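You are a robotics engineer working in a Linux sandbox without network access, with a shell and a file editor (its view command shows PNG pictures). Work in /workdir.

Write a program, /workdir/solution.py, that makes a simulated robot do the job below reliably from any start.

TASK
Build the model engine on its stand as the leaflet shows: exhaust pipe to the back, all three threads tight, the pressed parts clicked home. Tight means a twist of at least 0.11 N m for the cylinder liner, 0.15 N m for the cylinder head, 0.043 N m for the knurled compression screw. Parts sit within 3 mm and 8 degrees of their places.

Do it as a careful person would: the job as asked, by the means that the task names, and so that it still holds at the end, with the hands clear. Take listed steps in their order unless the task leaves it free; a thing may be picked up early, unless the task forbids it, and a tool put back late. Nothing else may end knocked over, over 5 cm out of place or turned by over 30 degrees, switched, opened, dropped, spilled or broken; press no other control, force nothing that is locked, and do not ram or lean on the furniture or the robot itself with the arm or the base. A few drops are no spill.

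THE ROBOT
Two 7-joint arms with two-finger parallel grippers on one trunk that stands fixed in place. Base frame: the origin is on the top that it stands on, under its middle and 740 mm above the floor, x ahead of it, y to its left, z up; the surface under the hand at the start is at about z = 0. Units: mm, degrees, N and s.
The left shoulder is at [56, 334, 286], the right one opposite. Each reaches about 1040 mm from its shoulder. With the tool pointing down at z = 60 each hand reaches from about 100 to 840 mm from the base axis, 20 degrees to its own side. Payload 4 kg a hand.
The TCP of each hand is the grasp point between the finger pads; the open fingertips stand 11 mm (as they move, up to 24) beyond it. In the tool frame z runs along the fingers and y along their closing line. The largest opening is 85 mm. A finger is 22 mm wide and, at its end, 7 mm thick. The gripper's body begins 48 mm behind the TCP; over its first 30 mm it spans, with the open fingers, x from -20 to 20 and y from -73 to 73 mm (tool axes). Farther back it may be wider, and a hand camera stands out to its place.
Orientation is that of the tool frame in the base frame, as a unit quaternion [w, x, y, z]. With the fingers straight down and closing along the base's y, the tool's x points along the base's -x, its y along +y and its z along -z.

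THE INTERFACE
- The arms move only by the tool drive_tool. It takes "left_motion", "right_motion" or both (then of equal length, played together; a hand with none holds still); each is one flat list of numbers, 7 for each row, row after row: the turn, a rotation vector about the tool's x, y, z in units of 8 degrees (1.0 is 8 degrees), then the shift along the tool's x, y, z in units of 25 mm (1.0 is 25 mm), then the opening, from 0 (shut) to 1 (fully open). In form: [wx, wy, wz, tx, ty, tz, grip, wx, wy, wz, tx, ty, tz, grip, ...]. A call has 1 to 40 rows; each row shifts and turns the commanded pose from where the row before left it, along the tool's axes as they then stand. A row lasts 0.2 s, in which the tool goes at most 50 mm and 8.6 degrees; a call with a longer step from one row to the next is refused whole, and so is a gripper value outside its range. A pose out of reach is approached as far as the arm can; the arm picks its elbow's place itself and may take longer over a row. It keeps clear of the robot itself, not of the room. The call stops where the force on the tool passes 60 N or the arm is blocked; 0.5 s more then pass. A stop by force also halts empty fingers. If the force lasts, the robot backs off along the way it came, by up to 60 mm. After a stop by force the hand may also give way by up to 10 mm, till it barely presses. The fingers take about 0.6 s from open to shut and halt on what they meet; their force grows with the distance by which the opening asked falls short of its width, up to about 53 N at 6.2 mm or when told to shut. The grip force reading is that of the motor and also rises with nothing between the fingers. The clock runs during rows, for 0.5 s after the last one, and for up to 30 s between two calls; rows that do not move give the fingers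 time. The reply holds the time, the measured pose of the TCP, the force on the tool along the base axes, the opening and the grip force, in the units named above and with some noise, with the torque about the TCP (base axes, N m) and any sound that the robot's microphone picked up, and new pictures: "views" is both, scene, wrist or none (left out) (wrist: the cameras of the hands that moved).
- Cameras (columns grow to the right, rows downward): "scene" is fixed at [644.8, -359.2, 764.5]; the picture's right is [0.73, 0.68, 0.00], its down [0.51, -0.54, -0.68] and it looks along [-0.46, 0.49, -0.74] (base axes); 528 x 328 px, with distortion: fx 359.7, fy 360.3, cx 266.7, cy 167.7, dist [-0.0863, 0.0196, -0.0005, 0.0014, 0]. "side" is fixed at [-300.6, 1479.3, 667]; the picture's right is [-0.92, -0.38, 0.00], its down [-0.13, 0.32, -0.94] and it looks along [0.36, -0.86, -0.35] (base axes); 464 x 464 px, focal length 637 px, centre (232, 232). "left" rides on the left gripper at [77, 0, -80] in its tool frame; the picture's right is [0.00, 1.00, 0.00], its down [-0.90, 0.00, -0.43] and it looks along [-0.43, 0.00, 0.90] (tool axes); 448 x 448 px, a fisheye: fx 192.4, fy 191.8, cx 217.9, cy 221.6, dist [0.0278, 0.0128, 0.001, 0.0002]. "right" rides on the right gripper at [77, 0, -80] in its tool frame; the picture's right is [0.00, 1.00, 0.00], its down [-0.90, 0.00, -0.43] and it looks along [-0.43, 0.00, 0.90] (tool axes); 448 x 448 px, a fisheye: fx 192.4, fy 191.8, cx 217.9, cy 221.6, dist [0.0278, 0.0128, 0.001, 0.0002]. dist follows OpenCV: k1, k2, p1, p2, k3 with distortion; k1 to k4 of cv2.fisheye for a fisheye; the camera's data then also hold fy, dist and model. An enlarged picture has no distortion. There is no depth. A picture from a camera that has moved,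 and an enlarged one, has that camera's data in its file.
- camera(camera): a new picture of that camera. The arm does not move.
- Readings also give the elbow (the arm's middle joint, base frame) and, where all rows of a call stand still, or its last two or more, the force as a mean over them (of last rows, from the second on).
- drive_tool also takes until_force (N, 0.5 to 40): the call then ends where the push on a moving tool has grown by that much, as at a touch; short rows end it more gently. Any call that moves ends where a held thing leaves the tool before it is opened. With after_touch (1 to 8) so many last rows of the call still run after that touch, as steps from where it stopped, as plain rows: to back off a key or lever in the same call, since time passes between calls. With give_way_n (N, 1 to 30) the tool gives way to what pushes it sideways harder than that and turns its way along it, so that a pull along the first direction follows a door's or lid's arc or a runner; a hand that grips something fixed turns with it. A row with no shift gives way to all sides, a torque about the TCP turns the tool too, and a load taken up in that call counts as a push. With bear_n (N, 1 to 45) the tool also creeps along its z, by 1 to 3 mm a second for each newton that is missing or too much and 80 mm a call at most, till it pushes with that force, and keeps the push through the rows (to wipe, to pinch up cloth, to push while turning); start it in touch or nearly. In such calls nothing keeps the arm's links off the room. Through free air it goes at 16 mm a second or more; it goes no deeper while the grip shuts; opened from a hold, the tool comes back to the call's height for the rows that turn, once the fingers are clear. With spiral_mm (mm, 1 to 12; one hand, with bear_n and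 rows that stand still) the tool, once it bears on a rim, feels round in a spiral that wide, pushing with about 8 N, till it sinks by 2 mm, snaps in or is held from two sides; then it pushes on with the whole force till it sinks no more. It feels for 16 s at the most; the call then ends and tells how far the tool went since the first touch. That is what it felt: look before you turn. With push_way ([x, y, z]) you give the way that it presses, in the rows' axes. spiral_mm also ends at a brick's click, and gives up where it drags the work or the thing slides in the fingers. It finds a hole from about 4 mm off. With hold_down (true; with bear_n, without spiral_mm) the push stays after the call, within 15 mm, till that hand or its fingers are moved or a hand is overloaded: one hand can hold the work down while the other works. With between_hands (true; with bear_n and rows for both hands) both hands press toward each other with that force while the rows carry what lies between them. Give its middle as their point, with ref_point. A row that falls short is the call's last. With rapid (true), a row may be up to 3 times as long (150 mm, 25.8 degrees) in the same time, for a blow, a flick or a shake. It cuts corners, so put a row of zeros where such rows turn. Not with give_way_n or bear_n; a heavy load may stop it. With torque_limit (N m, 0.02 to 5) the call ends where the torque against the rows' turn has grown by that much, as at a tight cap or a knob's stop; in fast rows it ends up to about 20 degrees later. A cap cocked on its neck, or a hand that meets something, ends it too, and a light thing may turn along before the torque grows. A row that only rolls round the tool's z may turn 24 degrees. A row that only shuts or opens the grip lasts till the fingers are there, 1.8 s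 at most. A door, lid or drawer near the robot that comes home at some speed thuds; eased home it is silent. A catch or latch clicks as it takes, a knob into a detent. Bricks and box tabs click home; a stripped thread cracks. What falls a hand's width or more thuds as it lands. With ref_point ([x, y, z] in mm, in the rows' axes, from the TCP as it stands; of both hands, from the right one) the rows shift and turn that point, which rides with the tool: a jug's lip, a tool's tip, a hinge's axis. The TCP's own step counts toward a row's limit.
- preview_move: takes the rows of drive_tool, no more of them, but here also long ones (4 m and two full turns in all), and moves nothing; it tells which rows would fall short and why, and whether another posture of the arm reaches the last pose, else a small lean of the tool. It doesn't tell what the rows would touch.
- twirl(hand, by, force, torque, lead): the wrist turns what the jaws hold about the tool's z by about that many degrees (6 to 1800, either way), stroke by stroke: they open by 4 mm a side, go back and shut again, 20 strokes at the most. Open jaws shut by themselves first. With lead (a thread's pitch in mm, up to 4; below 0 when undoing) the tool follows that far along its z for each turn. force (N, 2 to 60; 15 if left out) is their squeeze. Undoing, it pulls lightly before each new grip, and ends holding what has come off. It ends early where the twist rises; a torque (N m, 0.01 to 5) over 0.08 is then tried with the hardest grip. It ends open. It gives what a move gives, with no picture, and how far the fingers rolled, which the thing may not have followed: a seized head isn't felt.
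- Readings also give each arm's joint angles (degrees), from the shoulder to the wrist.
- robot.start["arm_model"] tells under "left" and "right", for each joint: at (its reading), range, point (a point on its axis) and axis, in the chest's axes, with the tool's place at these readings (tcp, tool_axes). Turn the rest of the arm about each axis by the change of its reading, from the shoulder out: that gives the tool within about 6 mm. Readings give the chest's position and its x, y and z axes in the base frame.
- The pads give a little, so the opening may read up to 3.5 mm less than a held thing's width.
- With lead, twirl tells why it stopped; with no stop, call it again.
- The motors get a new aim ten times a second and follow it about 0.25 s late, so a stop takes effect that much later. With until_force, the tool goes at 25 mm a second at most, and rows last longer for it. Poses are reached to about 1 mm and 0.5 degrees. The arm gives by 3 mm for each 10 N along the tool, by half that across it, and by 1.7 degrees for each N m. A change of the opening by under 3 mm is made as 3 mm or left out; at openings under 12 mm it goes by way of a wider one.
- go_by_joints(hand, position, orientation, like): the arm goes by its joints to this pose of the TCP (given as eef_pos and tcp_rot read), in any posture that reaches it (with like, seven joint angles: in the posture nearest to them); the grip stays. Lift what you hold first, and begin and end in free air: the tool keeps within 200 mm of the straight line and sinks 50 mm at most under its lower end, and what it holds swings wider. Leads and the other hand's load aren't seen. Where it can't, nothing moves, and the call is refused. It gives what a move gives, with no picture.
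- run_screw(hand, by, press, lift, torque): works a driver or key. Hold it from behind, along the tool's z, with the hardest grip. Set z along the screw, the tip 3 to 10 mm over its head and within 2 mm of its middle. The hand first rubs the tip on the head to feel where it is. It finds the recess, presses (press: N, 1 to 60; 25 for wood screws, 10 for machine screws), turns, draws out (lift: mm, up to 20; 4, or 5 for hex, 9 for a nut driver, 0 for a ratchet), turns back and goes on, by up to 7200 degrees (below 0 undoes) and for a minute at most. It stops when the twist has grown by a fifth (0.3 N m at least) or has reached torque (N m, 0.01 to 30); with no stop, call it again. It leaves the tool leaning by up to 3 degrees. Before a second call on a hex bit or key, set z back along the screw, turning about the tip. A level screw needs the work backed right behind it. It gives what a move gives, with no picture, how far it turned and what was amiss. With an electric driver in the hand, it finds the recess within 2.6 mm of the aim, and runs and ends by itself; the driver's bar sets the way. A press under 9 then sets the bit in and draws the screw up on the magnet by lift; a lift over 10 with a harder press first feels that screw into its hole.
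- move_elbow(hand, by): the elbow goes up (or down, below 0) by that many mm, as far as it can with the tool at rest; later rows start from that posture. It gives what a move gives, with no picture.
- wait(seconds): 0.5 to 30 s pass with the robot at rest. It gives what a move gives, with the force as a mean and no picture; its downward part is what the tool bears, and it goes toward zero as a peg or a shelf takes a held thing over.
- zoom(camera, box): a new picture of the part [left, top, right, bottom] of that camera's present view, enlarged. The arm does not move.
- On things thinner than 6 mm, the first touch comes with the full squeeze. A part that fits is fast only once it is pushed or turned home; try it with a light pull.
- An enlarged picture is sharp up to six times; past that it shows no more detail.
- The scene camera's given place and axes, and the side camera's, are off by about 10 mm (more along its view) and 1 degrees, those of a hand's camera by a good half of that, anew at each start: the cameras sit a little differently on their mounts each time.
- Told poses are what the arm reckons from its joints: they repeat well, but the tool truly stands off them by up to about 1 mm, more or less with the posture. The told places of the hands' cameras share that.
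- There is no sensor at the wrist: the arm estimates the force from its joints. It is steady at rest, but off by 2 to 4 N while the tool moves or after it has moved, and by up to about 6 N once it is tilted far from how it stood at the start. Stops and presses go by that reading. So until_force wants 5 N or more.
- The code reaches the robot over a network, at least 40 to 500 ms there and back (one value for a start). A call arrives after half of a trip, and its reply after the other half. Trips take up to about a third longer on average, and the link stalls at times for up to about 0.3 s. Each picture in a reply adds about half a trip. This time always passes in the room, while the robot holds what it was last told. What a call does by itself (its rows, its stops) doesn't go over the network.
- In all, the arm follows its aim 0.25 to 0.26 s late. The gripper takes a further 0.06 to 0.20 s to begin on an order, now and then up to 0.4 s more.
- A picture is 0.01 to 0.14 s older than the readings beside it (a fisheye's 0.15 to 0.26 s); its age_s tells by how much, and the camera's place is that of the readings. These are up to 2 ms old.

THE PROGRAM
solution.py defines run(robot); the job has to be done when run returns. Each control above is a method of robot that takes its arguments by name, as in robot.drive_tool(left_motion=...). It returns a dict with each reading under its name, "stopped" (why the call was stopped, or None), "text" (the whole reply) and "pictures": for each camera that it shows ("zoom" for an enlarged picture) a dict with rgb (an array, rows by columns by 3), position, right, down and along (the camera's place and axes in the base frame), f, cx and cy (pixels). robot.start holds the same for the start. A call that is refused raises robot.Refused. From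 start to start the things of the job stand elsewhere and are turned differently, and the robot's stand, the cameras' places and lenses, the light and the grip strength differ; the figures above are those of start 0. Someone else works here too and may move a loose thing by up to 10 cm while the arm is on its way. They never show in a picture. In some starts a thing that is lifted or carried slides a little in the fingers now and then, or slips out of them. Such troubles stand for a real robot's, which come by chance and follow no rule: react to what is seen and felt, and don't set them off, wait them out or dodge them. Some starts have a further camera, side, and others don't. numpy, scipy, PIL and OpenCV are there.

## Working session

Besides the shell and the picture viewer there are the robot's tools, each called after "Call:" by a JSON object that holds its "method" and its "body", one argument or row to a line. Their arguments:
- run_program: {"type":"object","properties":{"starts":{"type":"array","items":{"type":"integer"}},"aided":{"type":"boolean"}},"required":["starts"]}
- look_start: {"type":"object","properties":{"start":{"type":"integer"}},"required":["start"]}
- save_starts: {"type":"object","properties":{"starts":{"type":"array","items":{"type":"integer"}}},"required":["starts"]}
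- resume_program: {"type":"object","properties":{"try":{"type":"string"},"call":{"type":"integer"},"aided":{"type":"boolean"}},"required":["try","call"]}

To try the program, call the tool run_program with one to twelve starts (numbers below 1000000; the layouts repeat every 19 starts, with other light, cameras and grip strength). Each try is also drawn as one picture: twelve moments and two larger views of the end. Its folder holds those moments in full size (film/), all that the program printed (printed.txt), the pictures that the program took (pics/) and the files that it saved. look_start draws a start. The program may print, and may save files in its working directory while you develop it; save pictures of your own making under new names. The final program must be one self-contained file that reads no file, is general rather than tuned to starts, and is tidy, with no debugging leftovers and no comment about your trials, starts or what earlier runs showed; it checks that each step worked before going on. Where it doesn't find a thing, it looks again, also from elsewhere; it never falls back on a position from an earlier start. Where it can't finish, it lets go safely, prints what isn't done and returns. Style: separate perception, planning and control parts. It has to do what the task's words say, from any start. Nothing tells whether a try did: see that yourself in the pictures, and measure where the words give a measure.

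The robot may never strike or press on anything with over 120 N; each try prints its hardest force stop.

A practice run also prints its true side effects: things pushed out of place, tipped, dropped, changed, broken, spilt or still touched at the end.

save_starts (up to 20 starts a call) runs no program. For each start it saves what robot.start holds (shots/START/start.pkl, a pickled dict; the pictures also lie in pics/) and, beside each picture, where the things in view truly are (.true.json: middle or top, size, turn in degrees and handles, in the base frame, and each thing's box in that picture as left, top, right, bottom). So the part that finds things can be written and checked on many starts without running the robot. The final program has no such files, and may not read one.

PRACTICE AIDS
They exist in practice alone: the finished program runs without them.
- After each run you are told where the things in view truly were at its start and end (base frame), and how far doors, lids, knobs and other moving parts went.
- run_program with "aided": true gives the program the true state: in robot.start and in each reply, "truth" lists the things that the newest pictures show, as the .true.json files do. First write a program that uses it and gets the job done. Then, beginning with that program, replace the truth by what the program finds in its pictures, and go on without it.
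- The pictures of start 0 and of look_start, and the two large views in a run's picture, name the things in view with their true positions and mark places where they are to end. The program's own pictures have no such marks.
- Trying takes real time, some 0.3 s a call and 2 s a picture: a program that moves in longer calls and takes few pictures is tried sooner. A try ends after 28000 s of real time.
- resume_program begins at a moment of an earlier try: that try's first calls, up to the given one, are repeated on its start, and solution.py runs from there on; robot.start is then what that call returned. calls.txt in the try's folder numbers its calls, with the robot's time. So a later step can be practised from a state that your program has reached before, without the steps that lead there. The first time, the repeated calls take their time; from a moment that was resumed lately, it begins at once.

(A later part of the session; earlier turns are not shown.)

```bash
cd /workdir/dev; cat handler.py job.py rec.py t3.py scene.py
```

```text
# ----------------------------------------------------------------------------
# Control: taking, setting down and fitting parts
# ----------------------------------------------------------------------------

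class Handler:
    def __init__(self, hands, scene, lookout):
        self.hands, self.scene, self.lookout = hands, scene, lookout

    def take(self, grip):
        """Takes a part and lifts it."""
        hand, part = grip.hand, grip.part
        hand.set_opening(grip.opening)
        hand.travel(grip.posture)
        seen = self.lookout.glance(hand, part, grip.pose, 3)
        log("hover", hand.name, "lean", grip.lean, seen.centre - grip.pose.centre, "fit %.2f" % seen.fit)
        if seen.fit < 0.3 or np.linalg.norm(seen.centre - grip.pose.centre) > 3.5:
            raise Lost("the %s is no longer where it was seen" % part.name)
        p = grip.p + seen.centre - grip.pose.centre
        if not hand.descend(p, grip.R):
            raise Lost("the fingers met something on the way to the %s" % part.name)
        hand.set_opening(part.width - part.squeeze)
        if not hand.holds(part):
            hand.set_opening(grip.opening)
            raise Lost("the fingers did not close on the %s" % part.name)
        hand.part, hand.held = part, seen.seen_from(hand.p, hand.R)
        hand.held.centre[1] = 0
        self.scene.forget(part)
        hand.rise(HOVER)
        self.lookout.check_held(hand)

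    def let_go(self, hand, pose, rise):
        part, hand.part, hand.held = hand.part, None, None
        self.scene.poses[part] = pose
        hand.set_opening(part.width + 9)
        hand.rise(rise)

    def set_down(self, hand, lying):
        """Puts the held part on a free place of the board, standing or lying if that can be done."""
        part, near = hand.part, hand.load().centre
        for _ in range(3):
            rest = plan_rest(hand, part, hand.held, near, lying) or plan_rest(hand, part, hand.held, near, not lying)
            goal, posture, _ = rest or plan_any_rest(hand, near)
            log("set down at", goal.centre, goal.tilt)
            hand.travel(posture)
            if self.lookout.check_held(hand):
                break
        p, R = tool_for(hand.held, goal)
        if hand.descend(p + 5 * Z, R, 1.0):
            hand.line(p - 4 * Z, R, step=1.0, until_force=5)
        log("set down", hand.p - p)
        self.let_go(hand, hand.load(), HOVER)

    def insert(self, hand, step):
        """Brings the held part onto its seat, and tells whether it got there."""
        for _ in range(5):
            goal, posture, cost = best_goal(hand, step.part, hand.held, step.goals(self.scene.stand), step.entry + SIGHT)
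            if not np.isfinite(cost):
                break
            hand.travel(posture)
            if not self.lookout.check_held(hand):
                continue
            if not self.lookout.follow_engine(hand, step.host, goal.at(step.entry)):
                self.lookout.review()
            elif self.lower(hand, step, step.goal(self.scene.stand, goal.yaw)):
                return True
        return False

    def lower(self, hand, step, goal):
        p, R = tool_for(hand.held, goal)
        if hand.descend(p + (step.entry + 4) * Z, R, 0.4):
            hand.line(p + (step.rest - 1.5) * Z, R, step=2, until_force=6)
            log("touch", hand.p - p)
            hand.bear(7)
            log("bear", hand.p - p, "rest", step.rest)
            if hand.p[2] - p[2] > step.seated_under:
                hand.bear(9, spiral_mm=4)
                log("spiral", hand.p - p, hand.stopped)
            if hand.p[2] - p[2] < step.seated_under and np.linalg.norm((hand.p - p)[:2]) < 4.5:
                return True
        hand.line(p + (step.entry + SIGHT) * Z, R, step=10)
        return False

    def recover(self, step):
        """Notes where a lost part may be, and draws the hands back."""
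        scene = self.scene
        for hand in self.hands:
            if hand.part:
                seat, place = step.goal(scene.stand, hand.load().yaw, step.rest), hand.load().centre
                if np.linalg.norm((place - seat.centre)[:2]) < 12:
                    scene.poses[step.part] = seat
                    scene.mounted.add(step.part)
                else:
                    scene.rough[step.part] = np.append(place[:2], scene.level_at(place) + step.part.shape.radius)
                hand.part = hand.held = None
            if not hand.parked and hand.planner.room(hand.q[None], hand.spheres())[0] < 15:
                hand.rise(HOVER)


# ----------------------------------------------------------------------------
# Control: making parts fast
# ----------------------------------------------------------------------------

TWIST, KNURL_TWIST = 0.3, 0.25
PRESSES = (15, 22, 30, 38, 45)
BAR_ROOM, PIPE_AT = 40.0, 36.0


class Fastener:
    def __init__(self, scene, lookout):
        self.scene, self.lookout = scene, lookout

    def come_to(self, part, height, opening, yaws=range(0, 360, 15), roll=None):
        """Brings a hand down over a seated part, with the TCP at this height over the part's foot."""
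        def place():
            return self.scene.poses[part].foot + height * Z

        frames = np.array([tool_frame(yaw) for yaw in yaws])
        hands = self.lookout.handiest(place())
        hand, _, R, posture = best_approach(hands, place(), frames, opening, (part,), roll)
        hand.set_opening(opening)
        hand.travel(posture)
        if not self.lookout.follow_engine(hand, HEAD if part is SCREW else part, None):
            raise Lost("the %s is not on its seat" % part.name)
        if not hand.descend(place(), R, 0.4):
            raise Lost("the fingers met something at the %s" % part.name)
        return hand

    def tighten(self, part):
        """Screws a part down until a further turn no longer moves it."""
        hand = self.come_to(part, part.hold + fingertip(part.width), part.width + 9)
        for _ in range(7):
            rolled, reached = hand.twirl(1500, TWIST)
            log("twirl", rolled, reached, hand.p)
            if reached and rolled < 20:
                break
        hand.rise(HOVER)
        return reached and rolled < 20

    def start_screw(self, hand):
        """Turns the screw into its thread while it is still held."""
        upright = angle_between(hand.R[:, 2], -Z) < 10
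        degrees = min(120.0 if upright else 45.0, hand.q[6] - hand.chain.low[6] - 15)
        hand.swing(hand.load().centre, max(0.0, degrees), lead=1.0, torque_limit=KNURL_TWIST)

    def tighten_screw(self):
        """Turns the knurl half a turn at a time, with the bar between the pads, until the pads slip on it."""
        yaw = self.scene.poses[SCREW].yaw
        hand = self.come_to(SCREW, SCREW.hold + fingertip(SCREW.width), BAR_ROOM, (yaw, yaw + 180), roll=70)
        centre, stiff, tight = hand.p.copy(), False, False
        hand.swing(centre, -self.lookout.bar_lag(hand), rate=8)
        for _ in range(20):
            hand.set_opening(SCREW.width - 3)
            if not hand.holds(SCREW):
                hand.set_opening(BAR_ROOM)
                raise Lost("the fingers did not close on the %s" % SCREW.name)
            asked = 22.0 if stiff else np.clip(hand.q[6] + 90, 40, 180)
            rolled = hand.swing(centre, asked, lead=1.0, torque_limit=KNURL_TWIST)
            stopped = bool(hand.stopped)
            hand.set_opening(BAR_ROOM)
            lag = self.lookout.bar_lag(hand)
            log("stroke", asked, rolled, stopped, hand.p - centre, hand.q[6])
            tight, stiff = stiff and rolled - lag < 8, stopped or lag > 8
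            if tight:
                break
            hand.swing(centre, -lag - 180 * (hand.q[6] + lag < -45), rate=8)
            hand.settle(np.append(centre[:2], hand.p[2]), tool_frame(heading(hand.R[:, 1]) - 90))
        hand.rise(HOVER)
        return tight

    def press(self, part):
        """Presses a part home with the shut fingertips, harder and harder until it clicks."""
        hand = self.come_to(part, part.shape.length + fingertip(0) + 6, 0.0)
        start = hand.p.copy()
        hand.line(start - 12 * Z, step=2, until_force=6)
        log("press touch", hand.p - start + 6 * Z)
        for force in PRESSES:
            hand.bear(force)
            log("press", force, hand.p - start + 6 * Z, hand.clicked)
            if hand.clicked:
                break
        hand.line(start + HOVER * Z, step=12)
        return hand.clicked

    def turn_pipe(self, error):
        """Takes the exhaust pipe loosely between the fingers and swings it round."""
        ring = self.scene.poses[RING]
        frames = np.array([tool_frame(ring.yaw + flip, pitch) for flip in (0, 180) for pitch in (-30, -15, 0, 15, 30)])
        places = ring.centre + PIPE_AT * ring.rot[:, 0] - (fingertip(12) - 6) * frames[:, :, 2]
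        hand, p, R, posture = best_approach(self.lookout.handiest(ring.centre), places, frames, 24.0, (RING,))
        hand.set_opening(24)
        hand.travel(posture)
        hand.zoom(ring.centre, 60)
        if hand.descend(p, R):
            hand.set_opening(10)
            hand.swing(ring.centre, np.clip(error, -40, 40), rate=3, until_force=12)
            hand.set_opening(24)
        hand.rise(HOVER)


# ----------------------------------------------------------------------------
# The job
# ----------------------------------------------------------------------------

class Job:
    def __init__(self, robot):
        self.scene = Scene(robot.start)
        self.hands = [Hand(robot, name, self.scene) for name in ("left", "right")]
        for hand, other in zip(self.hands, self.hands[::-1]):
            hand.planner.other = other
        self.lookout = Lookout(self.hands, self.scene)
        self.handler = Handler(self.hands, self.scene, self.lookout)
        self.fastener = Fastener(self.scene, self.lookout)
        self.done = []

    def build(self):
        for hand in self.hands:
            hand.rise(max(0.0, 390 - hand.p[2]))
        self.lookout.survey()
        for step in STEPS:
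            checkpoint(self, step.part.name.split()[-1])
            self.install(step)
            self.done.append(step)
            print("The %s is in place." % step.part.name)

    def install(self, step):
        for hand in self.hands:
            hand.clicked = False
        for _ in range(14):
            try:
                if self.seat(step) and self.fasten(step) and self.check(step):
                    return
            except Lost as trouble:
                print("Looking again: %s." % trouble)
                self.handler.recover(step)
        raise NoWay("the %s would not go on" % step.part.name)

    def seat(self, step):
        """Brings a part a move nearer to its seat, and tells whether it is on it."""
        part, scene = step.part, self.scene
        pose = self.lookout.locate(part)
        if step.is_seated(pose, scene.stand):
            scene.mounted.add(part)
            return True
        hands = self.lookout.handiest(pose.centre)
        grip, lying = plan_fitting(hands, step, pose, scene.stand), None
        if grip is None:
            grip, lying = plan_turning(hands, part, pose)
        self.handler.take(grip)
        if lying is not None or not self.handler.insert(grip.hand, step):
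            self.handler.set_down(grip.hand, bool(lying))
            return False
        if part is SCREW:
            self.fastener.start_screw(grip.hand)
        self.handler.let_go(grip.hand, step.goal(scene.stand, grip.hand.load().yaw, step.rest), step.entry + 40)
        scene.mounted.add(part)
        return True

    def fasten(self, step):
        if step.fastening == "thread":
            return self.fastener.tighten(step.part)
        if step.fastening == "knurl":
            return self.fastener.tighten_screw()
        return step.fastening is None or self.fastener.press(step.part)

    def check(self, step):
        """Looks whether a part is at its place, and sets the exhaust pipe right if it has turned."""
        scene, views = self.scene, self.lookout.review()
        pose = self.lookout.inspect(step, views)
        if pose.fit < POOR_FIT or not step.is_home(pose, scene.stand):
            return False
        scene.poses[step.part] = step.goal(scene.stand, pose.yaw)
        for _ in range(6 * (RING in scene.mounted)):
            scene.poses[RING] = STEPS[1].goal(scene.stand, self.lookout.inspect(STEPS[1], views).yaw)
            error = wrap(scene.poses[RING].yaw - scene.stand.yaw)
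            if abs(error) < 4:
                break
            self.fastener.turn_pipe(error)
            views = self.lookout.review()
        return True

    def finish(self):
        """Leaves the hands empty and clear."""
        for hand in self.hands:
            if hand.part:
                self.handler.set_down(hand, False)
        for hand in self.hands:
            hand.park()


# ---- development only ----
import pickle, time
np.set_printoptions(precision=2, suppress=True, linewidth=170)
class Recorder:
    def __init__(s, robot, verbose=False):
        s.robot=robot; s.start=robot.start; s.Refused=robot.Refused; s.log=[]; s.verbose=verbose; s.tag=''
    def __getattr__(s, name):
        f=getattr(s.robot,name)
        def g(**k):
            try: r=f(**k)
            except s.Refused as x:
                s.log.append((name,k,{'refused':str(x),'pictures':{}},s.tag)); print('   REFUSED',len(s.log),name,str(x)[:150]); raise
            e={a:b for a,b in r.items() if a!='pictures'}
            e['pictures']={c:{a:(b if a!='rgb' else cv2.imencode('.png',b)[1]) for a,b in p.items()} for c,p in (r.get('pictures') or {}).items()}
            s.log.append((name,k,e,s.tag))
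            if r.get('truth'): TRUE.update(truth(r))
            x=extra(r)
            if name not in('zoom','camera') and (s.verbose or (any(w in x for w in ('sound','hear','click','crack','thud','stopped','block')) and 'changed by as much' not in x and 'torque asked' not in x)): print('   >',len(s.log),name,x[:400])
            return r
        return g
    def save(s):
        pickle.dump({'start':s.start,'log':s.log},open('log.pkl','wb'))
def truth(r):
    return {t['name']:t for t in r['truth']}
def extra(r):
    keys=('clock','left_','right_','chest ')
    return ' | '.join(l for l in r['text'].split('\n') if not l.startswith(keys) and 'joints allow' not in l)

TRUE={}
def true_of(part):
    for n,t in TRUE.items():
        if part.name in n: return 'true %s t%s y%s'%(t['centre'],t['tilt'],t['yaw'])
    return ''
def log(*a): print('[%d]'%len(REC.log),*[round(v,2) if isinstance(v,float) else v for v in a])
def miss(part,q):
    for n,t in TRUE.items():
        if part.name in n: return round(float(np.linalg.norm((q-t['centre'])[:2])))
class _P(pickle.Pickler):
    def persistent_id(s,o):
        if isinstance(o,Recorder): return 'rec'
        if isinstance(o,Part): return 'p:'+o.name
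        if isinstance(o,Shape): return 's:'+[p.name for p in KIT if p.shape is o][0]
        if isinstance(o,type) and o.__name__ in globals() and globals()[o.__name__] is o and o.__module__==__name__: return 'c:'+o.__name__
class _U(pickle.Unpickler):
    def persistent_load(s,i):
        if i=='rec': return REC
        if i[0]=='c': return globals()[i[2:]]
        p=[p for p in KIT if p.name==i[2:]][0]
        return p if i[0]=='p' else p.shape
def checkpoint(obj,name):
    _P(open('cp_%s.pkl'%name,'wb'),protocol=1).dump(obj); print('CP',name,len(REC.log))
def restore(path): return _U(open(path,'rb')).load()
def run(robot):
    global REC
    REC=Recorder(robot)
    if robot.start.get('truth'): TRUE.update(truth(robot.start))
    try: main(REC)
    finally: REC.save()
def main(robot):
    import traceback
    job=Job(robot)
    try: job.build(); print('ALL DONE')
    except Exception: traceback.print_exc(file=__import__('sys').stdout)
    job.finish()


class Scene:
    """What is known of the table: fixed things, the stand, and where the parts are, exactly or roughly."""

    def __init__(self, start):
        self.trunk = [Cylinder([0, 0, 0], [0, 0, 65], 55), Box([-15, 0, 62], [180, 60, 125]),
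                      Cylinder([0, 0, 100], [-200, 0, 1000], 22)]
        self.fixed = {"table": Box([300, 0, -50], [3000, 3000, 100]), "unseen": Box([450, 0, 110], [600, 1400, 220])}
        for hand in ("left", "right"):
            base = Chain(start, hand).base * [1, 1, 0]
            self.fixed[hand] = Cylinder(base, base + 330 * Z, 55)
        self.stand = self.board = None
        self.poses, self.rough, self.mounted = {}, {}, set()

    def solids(self, without=()):
        solids = self.trunk + [solid for name, solid in self.fixed.items() if name not in without]
        return solids + self.things(without)

    def things(self, without=()):
        """The solids of the stand and of the parts."""
        solids = self.stand.solids() if self.stand and "stand" not in without else []
        for part in KIT:
            if part in self.poses and part not in without:
                solids += self.poses[part].solids()
            elif part in self.rough and part not in without:
                reach = part.shape.reach
                solids.append(Cylinder(self.rough[part] - reach * Z, self.rough[part] + min(reach, 30) * Z, reach + 2))
        return solids

    def screens(self):
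        """The fixed things that hide the table's top."""
        return self.trunk + [self.fixed[name] for name in ("left", "right", "leaflet", "holder") if name in self.fixed]

    def place_of(self, part):
        return self.poses[part].centre if part in self.poses else self.rough.get(part)

    def forget(self, part):
        self.poses.pop(part, None)
        self.rough.pop(part, None)
        self.mounted.discard(part)

    def move_stand(self, stand):
        for part in self.mounted:
            self.poses[part] = self.poses[part].seen_from(self.stand.centre, self.stand.rot).carried(stand.centre, stand.rot)
        self.stand = stand

    def level_at(self, point):
        """The height of the top under a point."""
        return BOARD_SIZE[2] * float(self.board.distance(np.append(point[:2], self.board.centre[2])) < 0)

    def free_spots(self, part, near):
        """Places on the board with room around them, the handiest first."""
        board = self.board
        grid = square_grid(max(board.half), 15.0)
        grid = grid[(np.abs(grid) < board.half[:2] - 32).all(axis=1)]
        spots = board.centre + np.column_stack([grid, np.full(len(grid), board.half[2])]) @ board.rot.T
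        room = distance_to(self.solids((part, "table", "board")), spots + 10 * Z)
        cost = np.linalg.norm(spots - near, axis=1) / 250 + 90 / room.clip(1, 85)
        for hand in ("left", "right"):
            cost += np.maximum(0, 290 - self.fixed[hand].distance(spots)) / 60
        chosen = []
        for i in np.argsort(cost):
            if room[i] > part.shape.reach + 8 and all(np.linalg.norm(spots[i] - spot) > 55 for spot in chosen):
                chosen.append(spots[i])
        return chosen
```

```bash
cd /workdir/dev; cat parts.py shape.py
```

```text
# ----------------------------------------------------------------------------
# The kit: its parts, the stand and the leaflet's steps
# ----------------------------------------------------------------------------

class Part:
    """A part of the kit. The pads may hold it between the heights of the band; for fitting it, the fingertips
    come down to the hold. Seen from above, its colours fill a spot: from an inner to an outer radius, ending
    before a third one, at a height. A part with no top and no foot is even."""

    def __init__(self, name, shape, width, band, hold, colours, spot, squeeze=7.0, even=False):
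        self.name, self.shape, self.width, self.band, self.hold = name, shape, width, band, hold
        self.colours, self.spot, self.squeeze, self.even = colours, spot, squeeze, even


LINER = Part("cylinder liner", Shape([
    (10.3, 0, .7), (12.4, 0, 1), (12.4, 6, .3), (18.4, 6, .7), (18.4, 10.1, .7), (12.6, 10.1, .5), (12.6, 44.2, .7),
    (12.6, 51.8, 1), (11.1, 51.8, .5)]),
    25.2, (16, 50), 30, {"steel": 1}, (0, 13, 31, 22))
RING = Part("exhaust ring", Shape([
    (13.3, 1.1, .4), (14.1, 0, .7), (20.8, 0, 1), (20.8, 12, 1), (14.1, 12, .7), (13.3, 10.9, .4)], rod=(15, 46, 4.5, 6)),
    41.6, (0, 12), 3, {"steel": 1, "white": 1}, (14, 20, 24, 10), even=True)
JACKET = Part("finned jacket", Shape([
    (13.1, 1.1, .5), (14, 0, .7), (22, 0, 1), (22, 21.8, 1), (14, 21.8, .7), (13.1, 20.7, .5)]),
    44, (0, 22), 5, {"red": 1}, (0, 20, 28, 15), even=True)
PISTON = Part("contra piston", Shape([
    (0, 0, 0), (9.4, 0, .3), (10.5, .9, .7), (10.5, 14.1, .7), (9.6, 15.1, 1), (0, 15.1, 0)]),
    21, (1, 14), 9, {"brass": 1}, (0, 8, 15, 12), even=True)
HEAD = Part("cylinder head", Shape([
    (3.4, 10, 0), (12.9, 10, 0), (12.9, 1, .5), (14, 0, .7), (20.9, 0, 1), (21, 20.2, .2), (20.7, 22.8, 1),
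    (4.3, 22.8, .8), (3.4, 21.8, .8)]),
    42, (0, 23), 6, {"black": 1}, (0, 14, 28, 20))
SCREW = Part("compression screw", Shape([
    (0, 0, 0), (3, 0, .7), (3, 16, 0), (8.1, 16, .3), (8.1, 27.8, 1), (0, 27.8, 0)], rod=(-15, 15, 1.2, 23.8)),
    16.2, (16, 28), 18, {"steel": 0.7, "white": 0.7, "wood": 1.5}, (0, 11, 17, 19))
VENTURI = Part("venturi", Shape([
    (0, 0, 0), (4.1, 0, .5), (4.85, .6, .7), (4.85, 8, .5), (7.9, 8.1, 1), (7.9, 25.7, .7), (7.5, 25.9, .6),
    (4.4, 23.5, .6), (4.4, 15, 0), (0, 15, 0)]),
    15.8, (8, 26), 13, {"blue": 1}, (0, 7, 16, 11))
FILTER = Part("air filter", Shape([
    (0, 7, 0), (8.4, 7, .7), (8.4, .6, .4), (8.9, 0, .4), (11.9, 0, 1), (12, 6.8, 1), (12, 18.2, .4), (10, 22.1, 1),
    (0, 24, 0)]),
    24, (0, 18), 4, {"green": 1}, (0, 11, 19, 16), squeeze=5.0)
TANK = Part("fuel tank", Shape([
    (0, 0, 0), (19, 0, 0), (20, 1.1, 1), (20, 43.9, .3), (17.1, 48.8, .7), (8, 49.1, .3), (8, 58.1, .4), (7.2, 58.9, .5),
    (0, 58.9, 0)]),
    40, (1, 44), 24, {"white": 1}, (0, 17, 34, 40), squeeze=3.0)
CAP = Part("tank cap", Shape([
    (0, 9, 0), (8.3, 9, .5), (8.3, .8, .5), (9.1, 0, .5), (11.2, 0, .4), (11.5, .7, .7), (11.5, 8.1, .6),
    (11.5, 13.1, .7), (10.6, 14.3, .7), (0, 14.3, 0)]),
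    23, (0, 13), 3, {"yellow": 1}, (0, 9, 17, 12), squeeze=3.0)


class Stand:
    """The stand with the crankcase. Its centre is under the plate's middle, x leads to the back
    and y to the propeller shaft."""

    BORE, INTAKE, CRADLE = np.array([[0, 10.3, 68.4], [0, 58.3, 60.1], [0, -64.2, 26.2]])
    SIZE, PLATE = np.array([97.4, 196.8]), 12.6
    axis = Z

    def __init__(self, centre, yaw):
        self.centre, self.yaw, self.rot = np.array(centre, float), yaw, turn(Z, yaw)
        self.score = self.fit = 0.0

    def at(self, point):
        return self.centre + np.asarray(point, float) @ self.rot.T

    def moved(self, step):
        return Stand(self.centre + step[:3] * [1, 1, 0], self.yaw + np.degrees(step[5]))

    def edges(self, view=None, with_rod=False):
        corners = np.array([[-1, -1], [1, -1], [1, 1], [-1, 1], [-1, -1]]) * self.SIZE / 2
        lines = [segment([*a, self.PLATE], [*b, self.PLATE], 3.5) for a, b in zip(corners, corners[1:])]
        for (x, y, z), radii in ((self.BORE, (17.3, 13.9)), (self.INTAKE, (8.4, 5.6)), (self.CRADLE, (24.0, 20.5)),
                                 (self.BORE + 18.5 * Z, (9.2,))):
            lines += [circle(radius, z, (x, y), 1.7) for radius in radii]
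        for x, y, z in ((32.9, 25.1, 35.8), (32.2, 17.6, 39.6)):
            for side in (-1, 1):
                lines.append(segment([side * x, 10.4 - y, z], [side * x, 10.4 + y, z], 2))
                lines += [segment([side * x, 10.4 + end, z], [side * (x - 10), 10.4 + end, z], 1.4) for end in (-y, y)]
        points, tangents = joined(lines)
        return self.at(points), tangents @ self.rot.T, np.ones(len(points))

    def solids(self):
        posts = [Cylinder(self.at(top * [1, 1, 0]), self.at(top), radius) for top, radius in
                 ((self.BORE, 19), (self.BORE + 20 * Z, 10), (self.INTAKE, 9), (self.CRADLE, 24.5))]
        boxes = [Box(self.at([0, 0, 6.5]), [100, 200, 13], self.rot), Box(self.at([0, 10, 21]), [68, 52, 42], self.rot)]
        return posts + boxes + [Cylinder(self.at(start), self.at(end), radius) for start, end, radius in (
            ([0, -16, 38], [0, 33, 38], 21), ([0, 33, 38], [0, 110, 38], 15), ([0, 58, 49], [46, 58, 49], 5))]


class Step:
    """A step of the leaflet: a part, what it goes onto, and where its foot ends on the stand. The part meets
    its host at the entry and comes to lie at the rest, both over that end; then it is made fast."""

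    def __init__(self, part, host, foot, entry, rest, fastening=None):
        self.part, self.host, self.foot = part, host, foot
        self.entry, self.rest, self.fastening = entry, rest, fastening
        self.seated_under = rest + min(3.0, (entry - rest) / 2)

    def goal(self, stand, yaw=0.0, rise=0.0):
        shape = self.part.shape
        return Pose(shape, stand.at(self.foot + (rise + shape.length / 2) * Z), turn(Z, yaw))

    def goals(self, stand):
        """The part's end poses; only the exhaust pipe has to point a certain way."""
        return [self.goal(stand, stand.yaw + yaw) for yaw in ((0,) if self.part is RING else range(0, 360, 15))]

    def misfit(self, pose, stand):
        """How far a part is beside and over its end."""
        error = pose.centre - self.goal(stand).centre
        return np.linalg.norm(error[:2]), error[2]

    def is_seated(self, pose, stand):
        beside, over = self.misfit(pose, stand)
        return beside < 4 + pose.tilt / 5 and -3 < over < self.seated_under and pose.tilt < 12

    def is_home(self, pose, stand):
        beside, over = self.misfit(pose, stand)
        return beside < 2.2 and abs(over) < 1.8 and pose.tilt < 5


STEPS = (
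    Step(LINER, "stand", Stand.BORE - 6.2 * Z, 25.0, 3.0, "thread"),
    Step(RING, LINER, Stand.BORE + 3.8 * Z, 41.7, 0.0),
    Step(JACKET, LINER, Stand.BORE + 15.8 * Z, 29.7, 0.0),
    Step(PISTON, LINER, Stand.BORE + 37.6 * Z, 8.0, 1.5, "click"),
    Step(HEAD, LINER, Stand.BORE + 38.0 * Z, 7.6, 3.0, "thread"),
    Step(SCREW, HEAD, Stand.BORE + 52.8 * Z, 8.2, 3.0, "knurl"),
    Step(VENTURI, "stand", Stand.INTAKE - 8.0 * Z, 8.0, 1.6, "click"),
    Step(FILTER, VENTURI, Stand.INTAKE + 11.9 * Z, 6.0, 1.0, "click"),
    Step(TANK, "stand", Stand.CRADLE - 14.0 * Z, 14.0, 0.0),
    Step(CAP, TANK, Stand.CRADLE + 36.8 * Z, 8.0, 2.0, "click"),
)
KIT = [step.part for step in STEPS]


def calibrate(hand, views, stand):
    """Finds the stand and the true seat of the hand's camera together, and returns the stand."""
    def state(x):
        hand.mount = x[:3], from_rotvec(np.radians(x[3:6]))
        return Stand(stand.centre + [x[6], x[7], 0], stand.yaw + x[8])

    def errors(x):
        points = state(x).edges()[0]
        gaps = [np.sum((view.project(points) - found) * normals, axis=1) * weight
                for view, (found, normals, weight) in zip(views, matches)]
        return np.concatenate(gaps + [x * [.2, .2, .15, 2, 2, 2, .05, .05, .3]])

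    x, offsets = np.zeros(9), square_grid(40, 2)
    for reach, sliding in ((2.5, True), (2.5, True), (2.5, False), (2, False), (1.5, False), (1.2, False)):
        points, tangents, _ = state(x).edges()
        matches = []
        for view in views:
            pixels, normals, seen = view.trace(points, tangents)
            if sliding:
                pixels = pixels + offsets[np.argmax(view.support(pixels, normals, offsets, 2.0) @ seen)]
            found, strength = view.snap(pixels, normals, reach)
            matches.append((found, normals, np.sqrt(strength) * (seen > 0)))
        x = least_squares(errors, x, loss="soft_l1" if sliding else "cauchy", f_scale=0.5 * reach, max_nfev=12).x
    return rate(state(x), views)


class Shape:
    """A turned part. The profile's corners are (radius, height over the foot, how plainly the rim shows),
    from the inside over the foot and up the outside; a rod may stand out along the part's x."""

    CELL = 0.2

    def __init__(self, profile, rod=None):
        self.profile, self.rod = np.array(profile, float), rod
        self.radius, self.length = self.profile[:, :2].max(axis=0)
        self.reach = max(np.hypot(self.radius, self.length / 2), rod[1] if rod else 0)
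        corners = np.vstack([self.profile[:, :2], self.profile[::-1, :2] * [-1, 1]]) + [self.radius + 1, 1]
        grid = np.zeros((int((self.length + 2) / self.CELL), int((2 * self.radius + 2) / self.CELL)), np.uint8)
        for half in np.split(corners, 2):
            cv2.fillPoly(grid, [np.round(half / self.CELL * 16).astype(np.int32)], 1, shift=4)
        self.grid = cv2.erode(grid, np.ones((3, 3), np.uint8)).astype(bool)
        self.drums = [(max(a[0], b[0]), a[1], b[1]) for a, b in zip(self.profile, self.profile[1:]) if b[1] > a[1]]
        rims = [(circle(r, h, spacing=self.reach / 14), plain) for r, h, plain in self.profile if plain > 0]
        self.rims = *joined([rim for rim, _ in rims]), np.concatenate([[plain] * len(rim[0]) for rim, plain in rims])

    def contains(self, points):
        row = ((points[..., 2] + 1) / self.CELL + 0.5).astype(int)
        column = ((np.hypot(points[..., 0], points[..., 1]) + self.radius + 1) / self.CELL + 0.5).astype(int)
        return self.grid[np.clip(row, 0, len(self.grid) - 1), np.minimum(column, self.grid.shape[1] - 1)]

    def outlines(self, eye):
        """The lines along which the sides turn away from an eye in the part's frame."""
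        across, bearing = np.hypot(eye[0], eye[1]) + 1e-6, np.arctan2(eye[1], eye[0])
        lines = []
        for (r0, h0, _), (r1, h1, _) in zip(self.profile[:-1], self.profile[1:]):
            if h1 - h0 > 2:
                cosine = (r0 + (r1 - r0) / (h1 - h0) * (eye[2] - h0)) / across
                for side in ((-1, 1) if abs(cosine) < 1 else ()):
                    angle = bearing + side * np.arccos(cosine)
                    out = np.array([np.cos(angle), np.sin(angle), 0])
                    lines.append(segment(r0 * out + h0 * Z, r1 * out + h1 * Z, self.reach / 14))
        return lines

    def rod_outlines(self, eye):
        start, end, radius, height = self.rod
        out = radius * unit(np.cross(X, eye - height * Z))
        lines = [segment(start * X + height * Z + side * out, end * X + height * Z + side * out, self.reach / 25)
                 for side in (-1, 1)]
        for x in (start, end):
            points, tangents = circle(radius, x, spacing=self.reach / 14)
            lines.append((points[:, [2, 0, 1]] + height * Z, tangents[:, [2, 0, 1]]))
        return lines

    def edges(self, eye, with_rod=True):
        """Points, tangents and weights of the edges that the part itself does not hide."""
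        lines = self.outlines(eye) + (self.rod_outlines(eye) if self.rod and with_rod else [])
        points, tangents = joined([self.rims] + lines)
        weights = np.append(self.rims[2], np.ones(len(points) - len(self.rims[2])))
        steps = 0.6 * (3.4 * self.reach) ** np.linspace(0, 1, 22)
        shown = ~self.contains(points[:, None] + unit(eye - points)[:, None] * steps[:, None]).any(axis=1)
        return points[shown], tangents[shown], weights[shown]


class Pose:
    """Where a part's middle is and how the part is turned; its z leads from the foot to the top."""

    def __init__(self, shape, centre, rot):
        self.shape, self.centre, self.rot = shape, np.array(centre, float), np.array(rot, float)
        self.score = self.fit = 0.0

    @property
    def axis(self):
        return self.rot[:, 2]

    @property
    def foot(self):
        return self.at(0)

    @property
    def tilt(self):
        return angle_between(self.axis, Z)

    @property
    def yaw(self):
        return heading(self.rot[:, 0])

    def at(self, height):
        return self.centre + self.axis * (height - self.shape.length / 2)

    def moved(self, step):
        return Pose(self.shape, self.centre + step[:3], from_rotvec(step[3:]) @ self.rot)

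    def flipped(self):
        other = copy.copy(self)
        other.rot = self.rot @ turn(X, 180)
        return other

    def carried(self, p, R):
        """This pose, given in a frame at p and R, in the frame around that one."""
        return Pose(self.shape, p + R @ self.centre, R @ self.rot)

    def seen_from(self, p, R):
        return Pose(self.shape, (self.centre - p) @ R, R.T @ self.rot)

    def solids(self):
        solids = [Cylinder(self.at(low), self.at(high), radius) for radius, low, high in self.shape.drums]
        if self.shape.rod:
            start, end, radius, height = self.shape.rod
            solids.append(Cylinder(*(self.at(height) + x * self.rot[:, 0] for x in (start, end)), radius))
        return solids

    def bottom(self):
        """The height of the part's lowest point."""
        lean = np.sqrt(max(0.0, 1 - self.axis[2] ** 2))
        return min(self.at(height)[2] - radius * lean for radius, height, _ in self.shape.profile)

    def edges(self, view, with_rod=True):
        points, tangents, weights = self.shape.edges((view.place - self.foot) @ self.rot, with_rod)
        return points @ self.rot.T + self.foot, tangents @ self.rot.T, weights


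def sphere_directions(count):
    height = np.linspace(1, -1, count)
    angle = np.arange(count) * np.pi * (3 - np.sqrt(5))
    return np.column_stack([np.sqrt(1 - height ** 2) * np.cos(angle), np.sqrt(1 - height ** 2) * np.sin(angle), height])


def square_grid(reach, step):
    line = np.arange(-(reach // step), reach // step + 1) * step
    return np.stack(np.meshgrid(line, line), axis=-1).reshape(-1, 2)


EDGE_BY_CHANCE = 0.3


def slide(pose, views, reach, step, with_rod=False):
    """Slides the part's outline over each picture and moves the part to where the best places meet."""
    offsets = square_grid(reach, step)
    normal, pull, score = 0.02 * np.eye(3), 0.02 * pose.centre, 0.0
    for view in views:
        points, tangents, weights = pose.edges(view, with_rod)
        pixels, normals, seen = view.trace(points, tangents)
        scale = view.scale(pose.centre)
        scores = (view.support(pixels, normals, offsets * scale, step * scale * 0.6) - EDGE_BY_CHANCE) @ (weights * seen)
        ray = unit(view.rays(view.project(pose.centre) + offsets[scores.argmax()] * scale))
        across = np.eye(3) - np.outer(ray, ray)
        normal, pull, score = normal + across, pull + across @ view.place, score + scores.max()
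    found = pose.moved(np.append(np.linalg.solve(normal, pull) - pose.centre, np.zeros(3)))
    found.score = score
    return found


def rate(pose, views, with_rod=True):
    """Sets how much of the part's edges the pictures bear out, in sum (score) and on average (fit)."""
    borne = total = 0.0
    for view in views:
        points, tangents, weights = pose.edges(view, with_rod)
        pixels, normals, seen = view.trace(points, tangents)
        blur = max(1.0, 0.3 * view.scale(pose.centre))
        borne += view.support(pixels, normals, np.zeros((1, 2)), blur)[0] @ (weights * seen)
        total += weights @ seen
    pose.score, pose.fit = borne - EDGE_BY_CHANCE * total, borne / max(total, 1.0)
    return pose


def refine(pose, views, reaches=(1.5, 1.0, 0.7, 0.5, 0.35, 0.3), with_rod=True, prior=None):
    """Draws the part's edges onto those of the pictures. A prior is a pose and its 6 x 6 stiffness."""
    for reach in reaches:
        rows, errors, trust = [], [], []
        for view in views:
            points, tangents, weights = pose.edges(view, with_rod)
            pixels, normals, seen = view.trace(points, tangents)
            scale = view.scale(pose.centre)
            found, strength = view.snap(pixels, normals, max(1.0, reach * scale))
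            error = np.sum((found - pixels) * normals, axis=1) / scale
            push = view.lift(points, normals) / scale
            rows.append(np.hstack([push, np.cross(points - pose.centre, push)]))
            errors.append(error)
            trust.append(weights * seen * strength / (1 + (error / reach) ** 2))
        J, error, weight = np.vstack(rows), np.concatenate(errors), np.concatenate(trust)
        normal, pull = J.T @ (J * weight[:, None]) + np.diag([0.1] * 3 + [10.0] * 3), J.T @ (weight * error)
        if prior:
            expected, stiffness = prior
            normal = normal + stiffness
            pull = pull + stiffness @ np.append(expected.centre - pose.centre, np.cross(pose.axis, expected.axis))
        pose = pose.moved(np.linalg.solve(normal, pull))
    return rate(pose, views, with_rod)


def stiffness(shift, spin):
    """A prior's weights from the deviations to be expected, in mm and degrees."""
    return np.diag(1 / np.append(np.broadcast_to(shift, 3), np.radians(np.broadcast_to(spin, 3))) ** 2)


def best_of(poses):
    return max(poses, key=lambda pose: pose.score)


def track(pose, views, reach, rise=0.3, lean=0.3):
    """Follows a thing that may have shifted sideways, and by about so much in height and tilt."""
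    ray = np.mean([unit(pose.centre - view.place) for view in views], axis=0)
    for step in (reach / 6, 0.5):
        shift = slide(pose, views, 6 * step, step).centre - pose.centre
        pose = pose.moved(np.append(shift - ray * shift[2] / ray[2], np.zeros(3)))
    return refine(pose, views, with_rod=False, prior=(pose, stiffness((3, 3, rise), (lean, lean, 3))))


def find_rod(pose, views, angles=range(0, 360, 3)):
    """Turns the part about its axis until its rod matches the pictures."""
    turned = best_of(rate(Pose(pose.shape, pose.centre, pose.rot @ turn(Z, angle)), views) for angle in angles)
    return refine(turned, views, (0.7, 0.5, 0.35, 0.3), prior=(pose, stiffness(0.2, (0.3, 0.3, 10))))


def search(shape, near, views, reach=12.0):
    """The pose of a part that lies near a point, turned any way."""
    step = max(1.2, shape.reach / 12)
    rough = [slide(Pose(shape, near, frame_about(axis)), views, reach, step) for axis in sphere_directions(260)]
    picked = []
    for pose in sorted(rough, key=lambda p: -p.score):
        if len(picked) < 5 and all(angle_between(pose.axis, other.axis) > 22 for other in picked):
            picked.append(pose)
    picked += [rough[0], rough[-1]]
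    picked += [pose.flipped() for pose in picked[:3]]
    best = best_of(refine(slide(pose, views, 3 * step, step * 0.6), views, with_rod=False) for pose in picked)
    best = best_of([best, refine(best.flipped(), views, with_rod=False)])
    return find_rod(best, views) if shape.rod else best


def rested(pose, views, level):
    """A part that seems to stand nearly square on a top is taken to stand quite so, if the pictures allow it."""
    tilt = 180 * round(pose.tilt / 180)
    if abs(pose.tilt - tilt) > 7 or abs(pose.bottom() - level) > 4:
        return pose
    square = Pose(pose.shape, [*pose.centre[:2], level + pose.shape.length / 2], turn(Z, pose.yaw) @ turn(X, tilt))
    square = refine(square, views, (0.7, 0.5, 0.35, 0.3), prior=(square, stiffness((3, 3, 0.05), (0.02, 0.02, 1))))
    return square if square.score > 0.7 * pose.score else pose


def find_in_hand(expected, view, R):
    """The pose of a held part, which may have slid or turned between the pads of a tool with the axes R."""
    frame = np.kron(np.eye(2), R)
    firm, loose = (frame @ stiffness(*spread) @ frame.T for spread in (((0.7, 0.3, 0.5), 1.0), ((4, 0.3, 4), (1, 10, 1))))
    kept = refine(expected, [view], prior=(expected, firm))
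    ray, rough = unit(expected.centre - view.place), []
    for angle in np.radians(np.arange(-40, 41, 5)):
        for depth in (-10, -5, 0, 5, 10):
            pose = slide(expected.moved(np.append(depth * ray, angle * R[:, 1])), [view], 14, 1.0, with_rod=True)
            if abs((pose.centre - expected.centre) @ R[:, 1]) < 2.5:
                rough.append(pose)
    starts = sorted(rough, key=lambda pose: -pose.score)[:4] + [kept]
    moved = best_of(refine(pose, [view], prior=(pose, loose)) for pose in starts)
    return moved if moved.score > 1.15 * kept.score + 3 else kept
```

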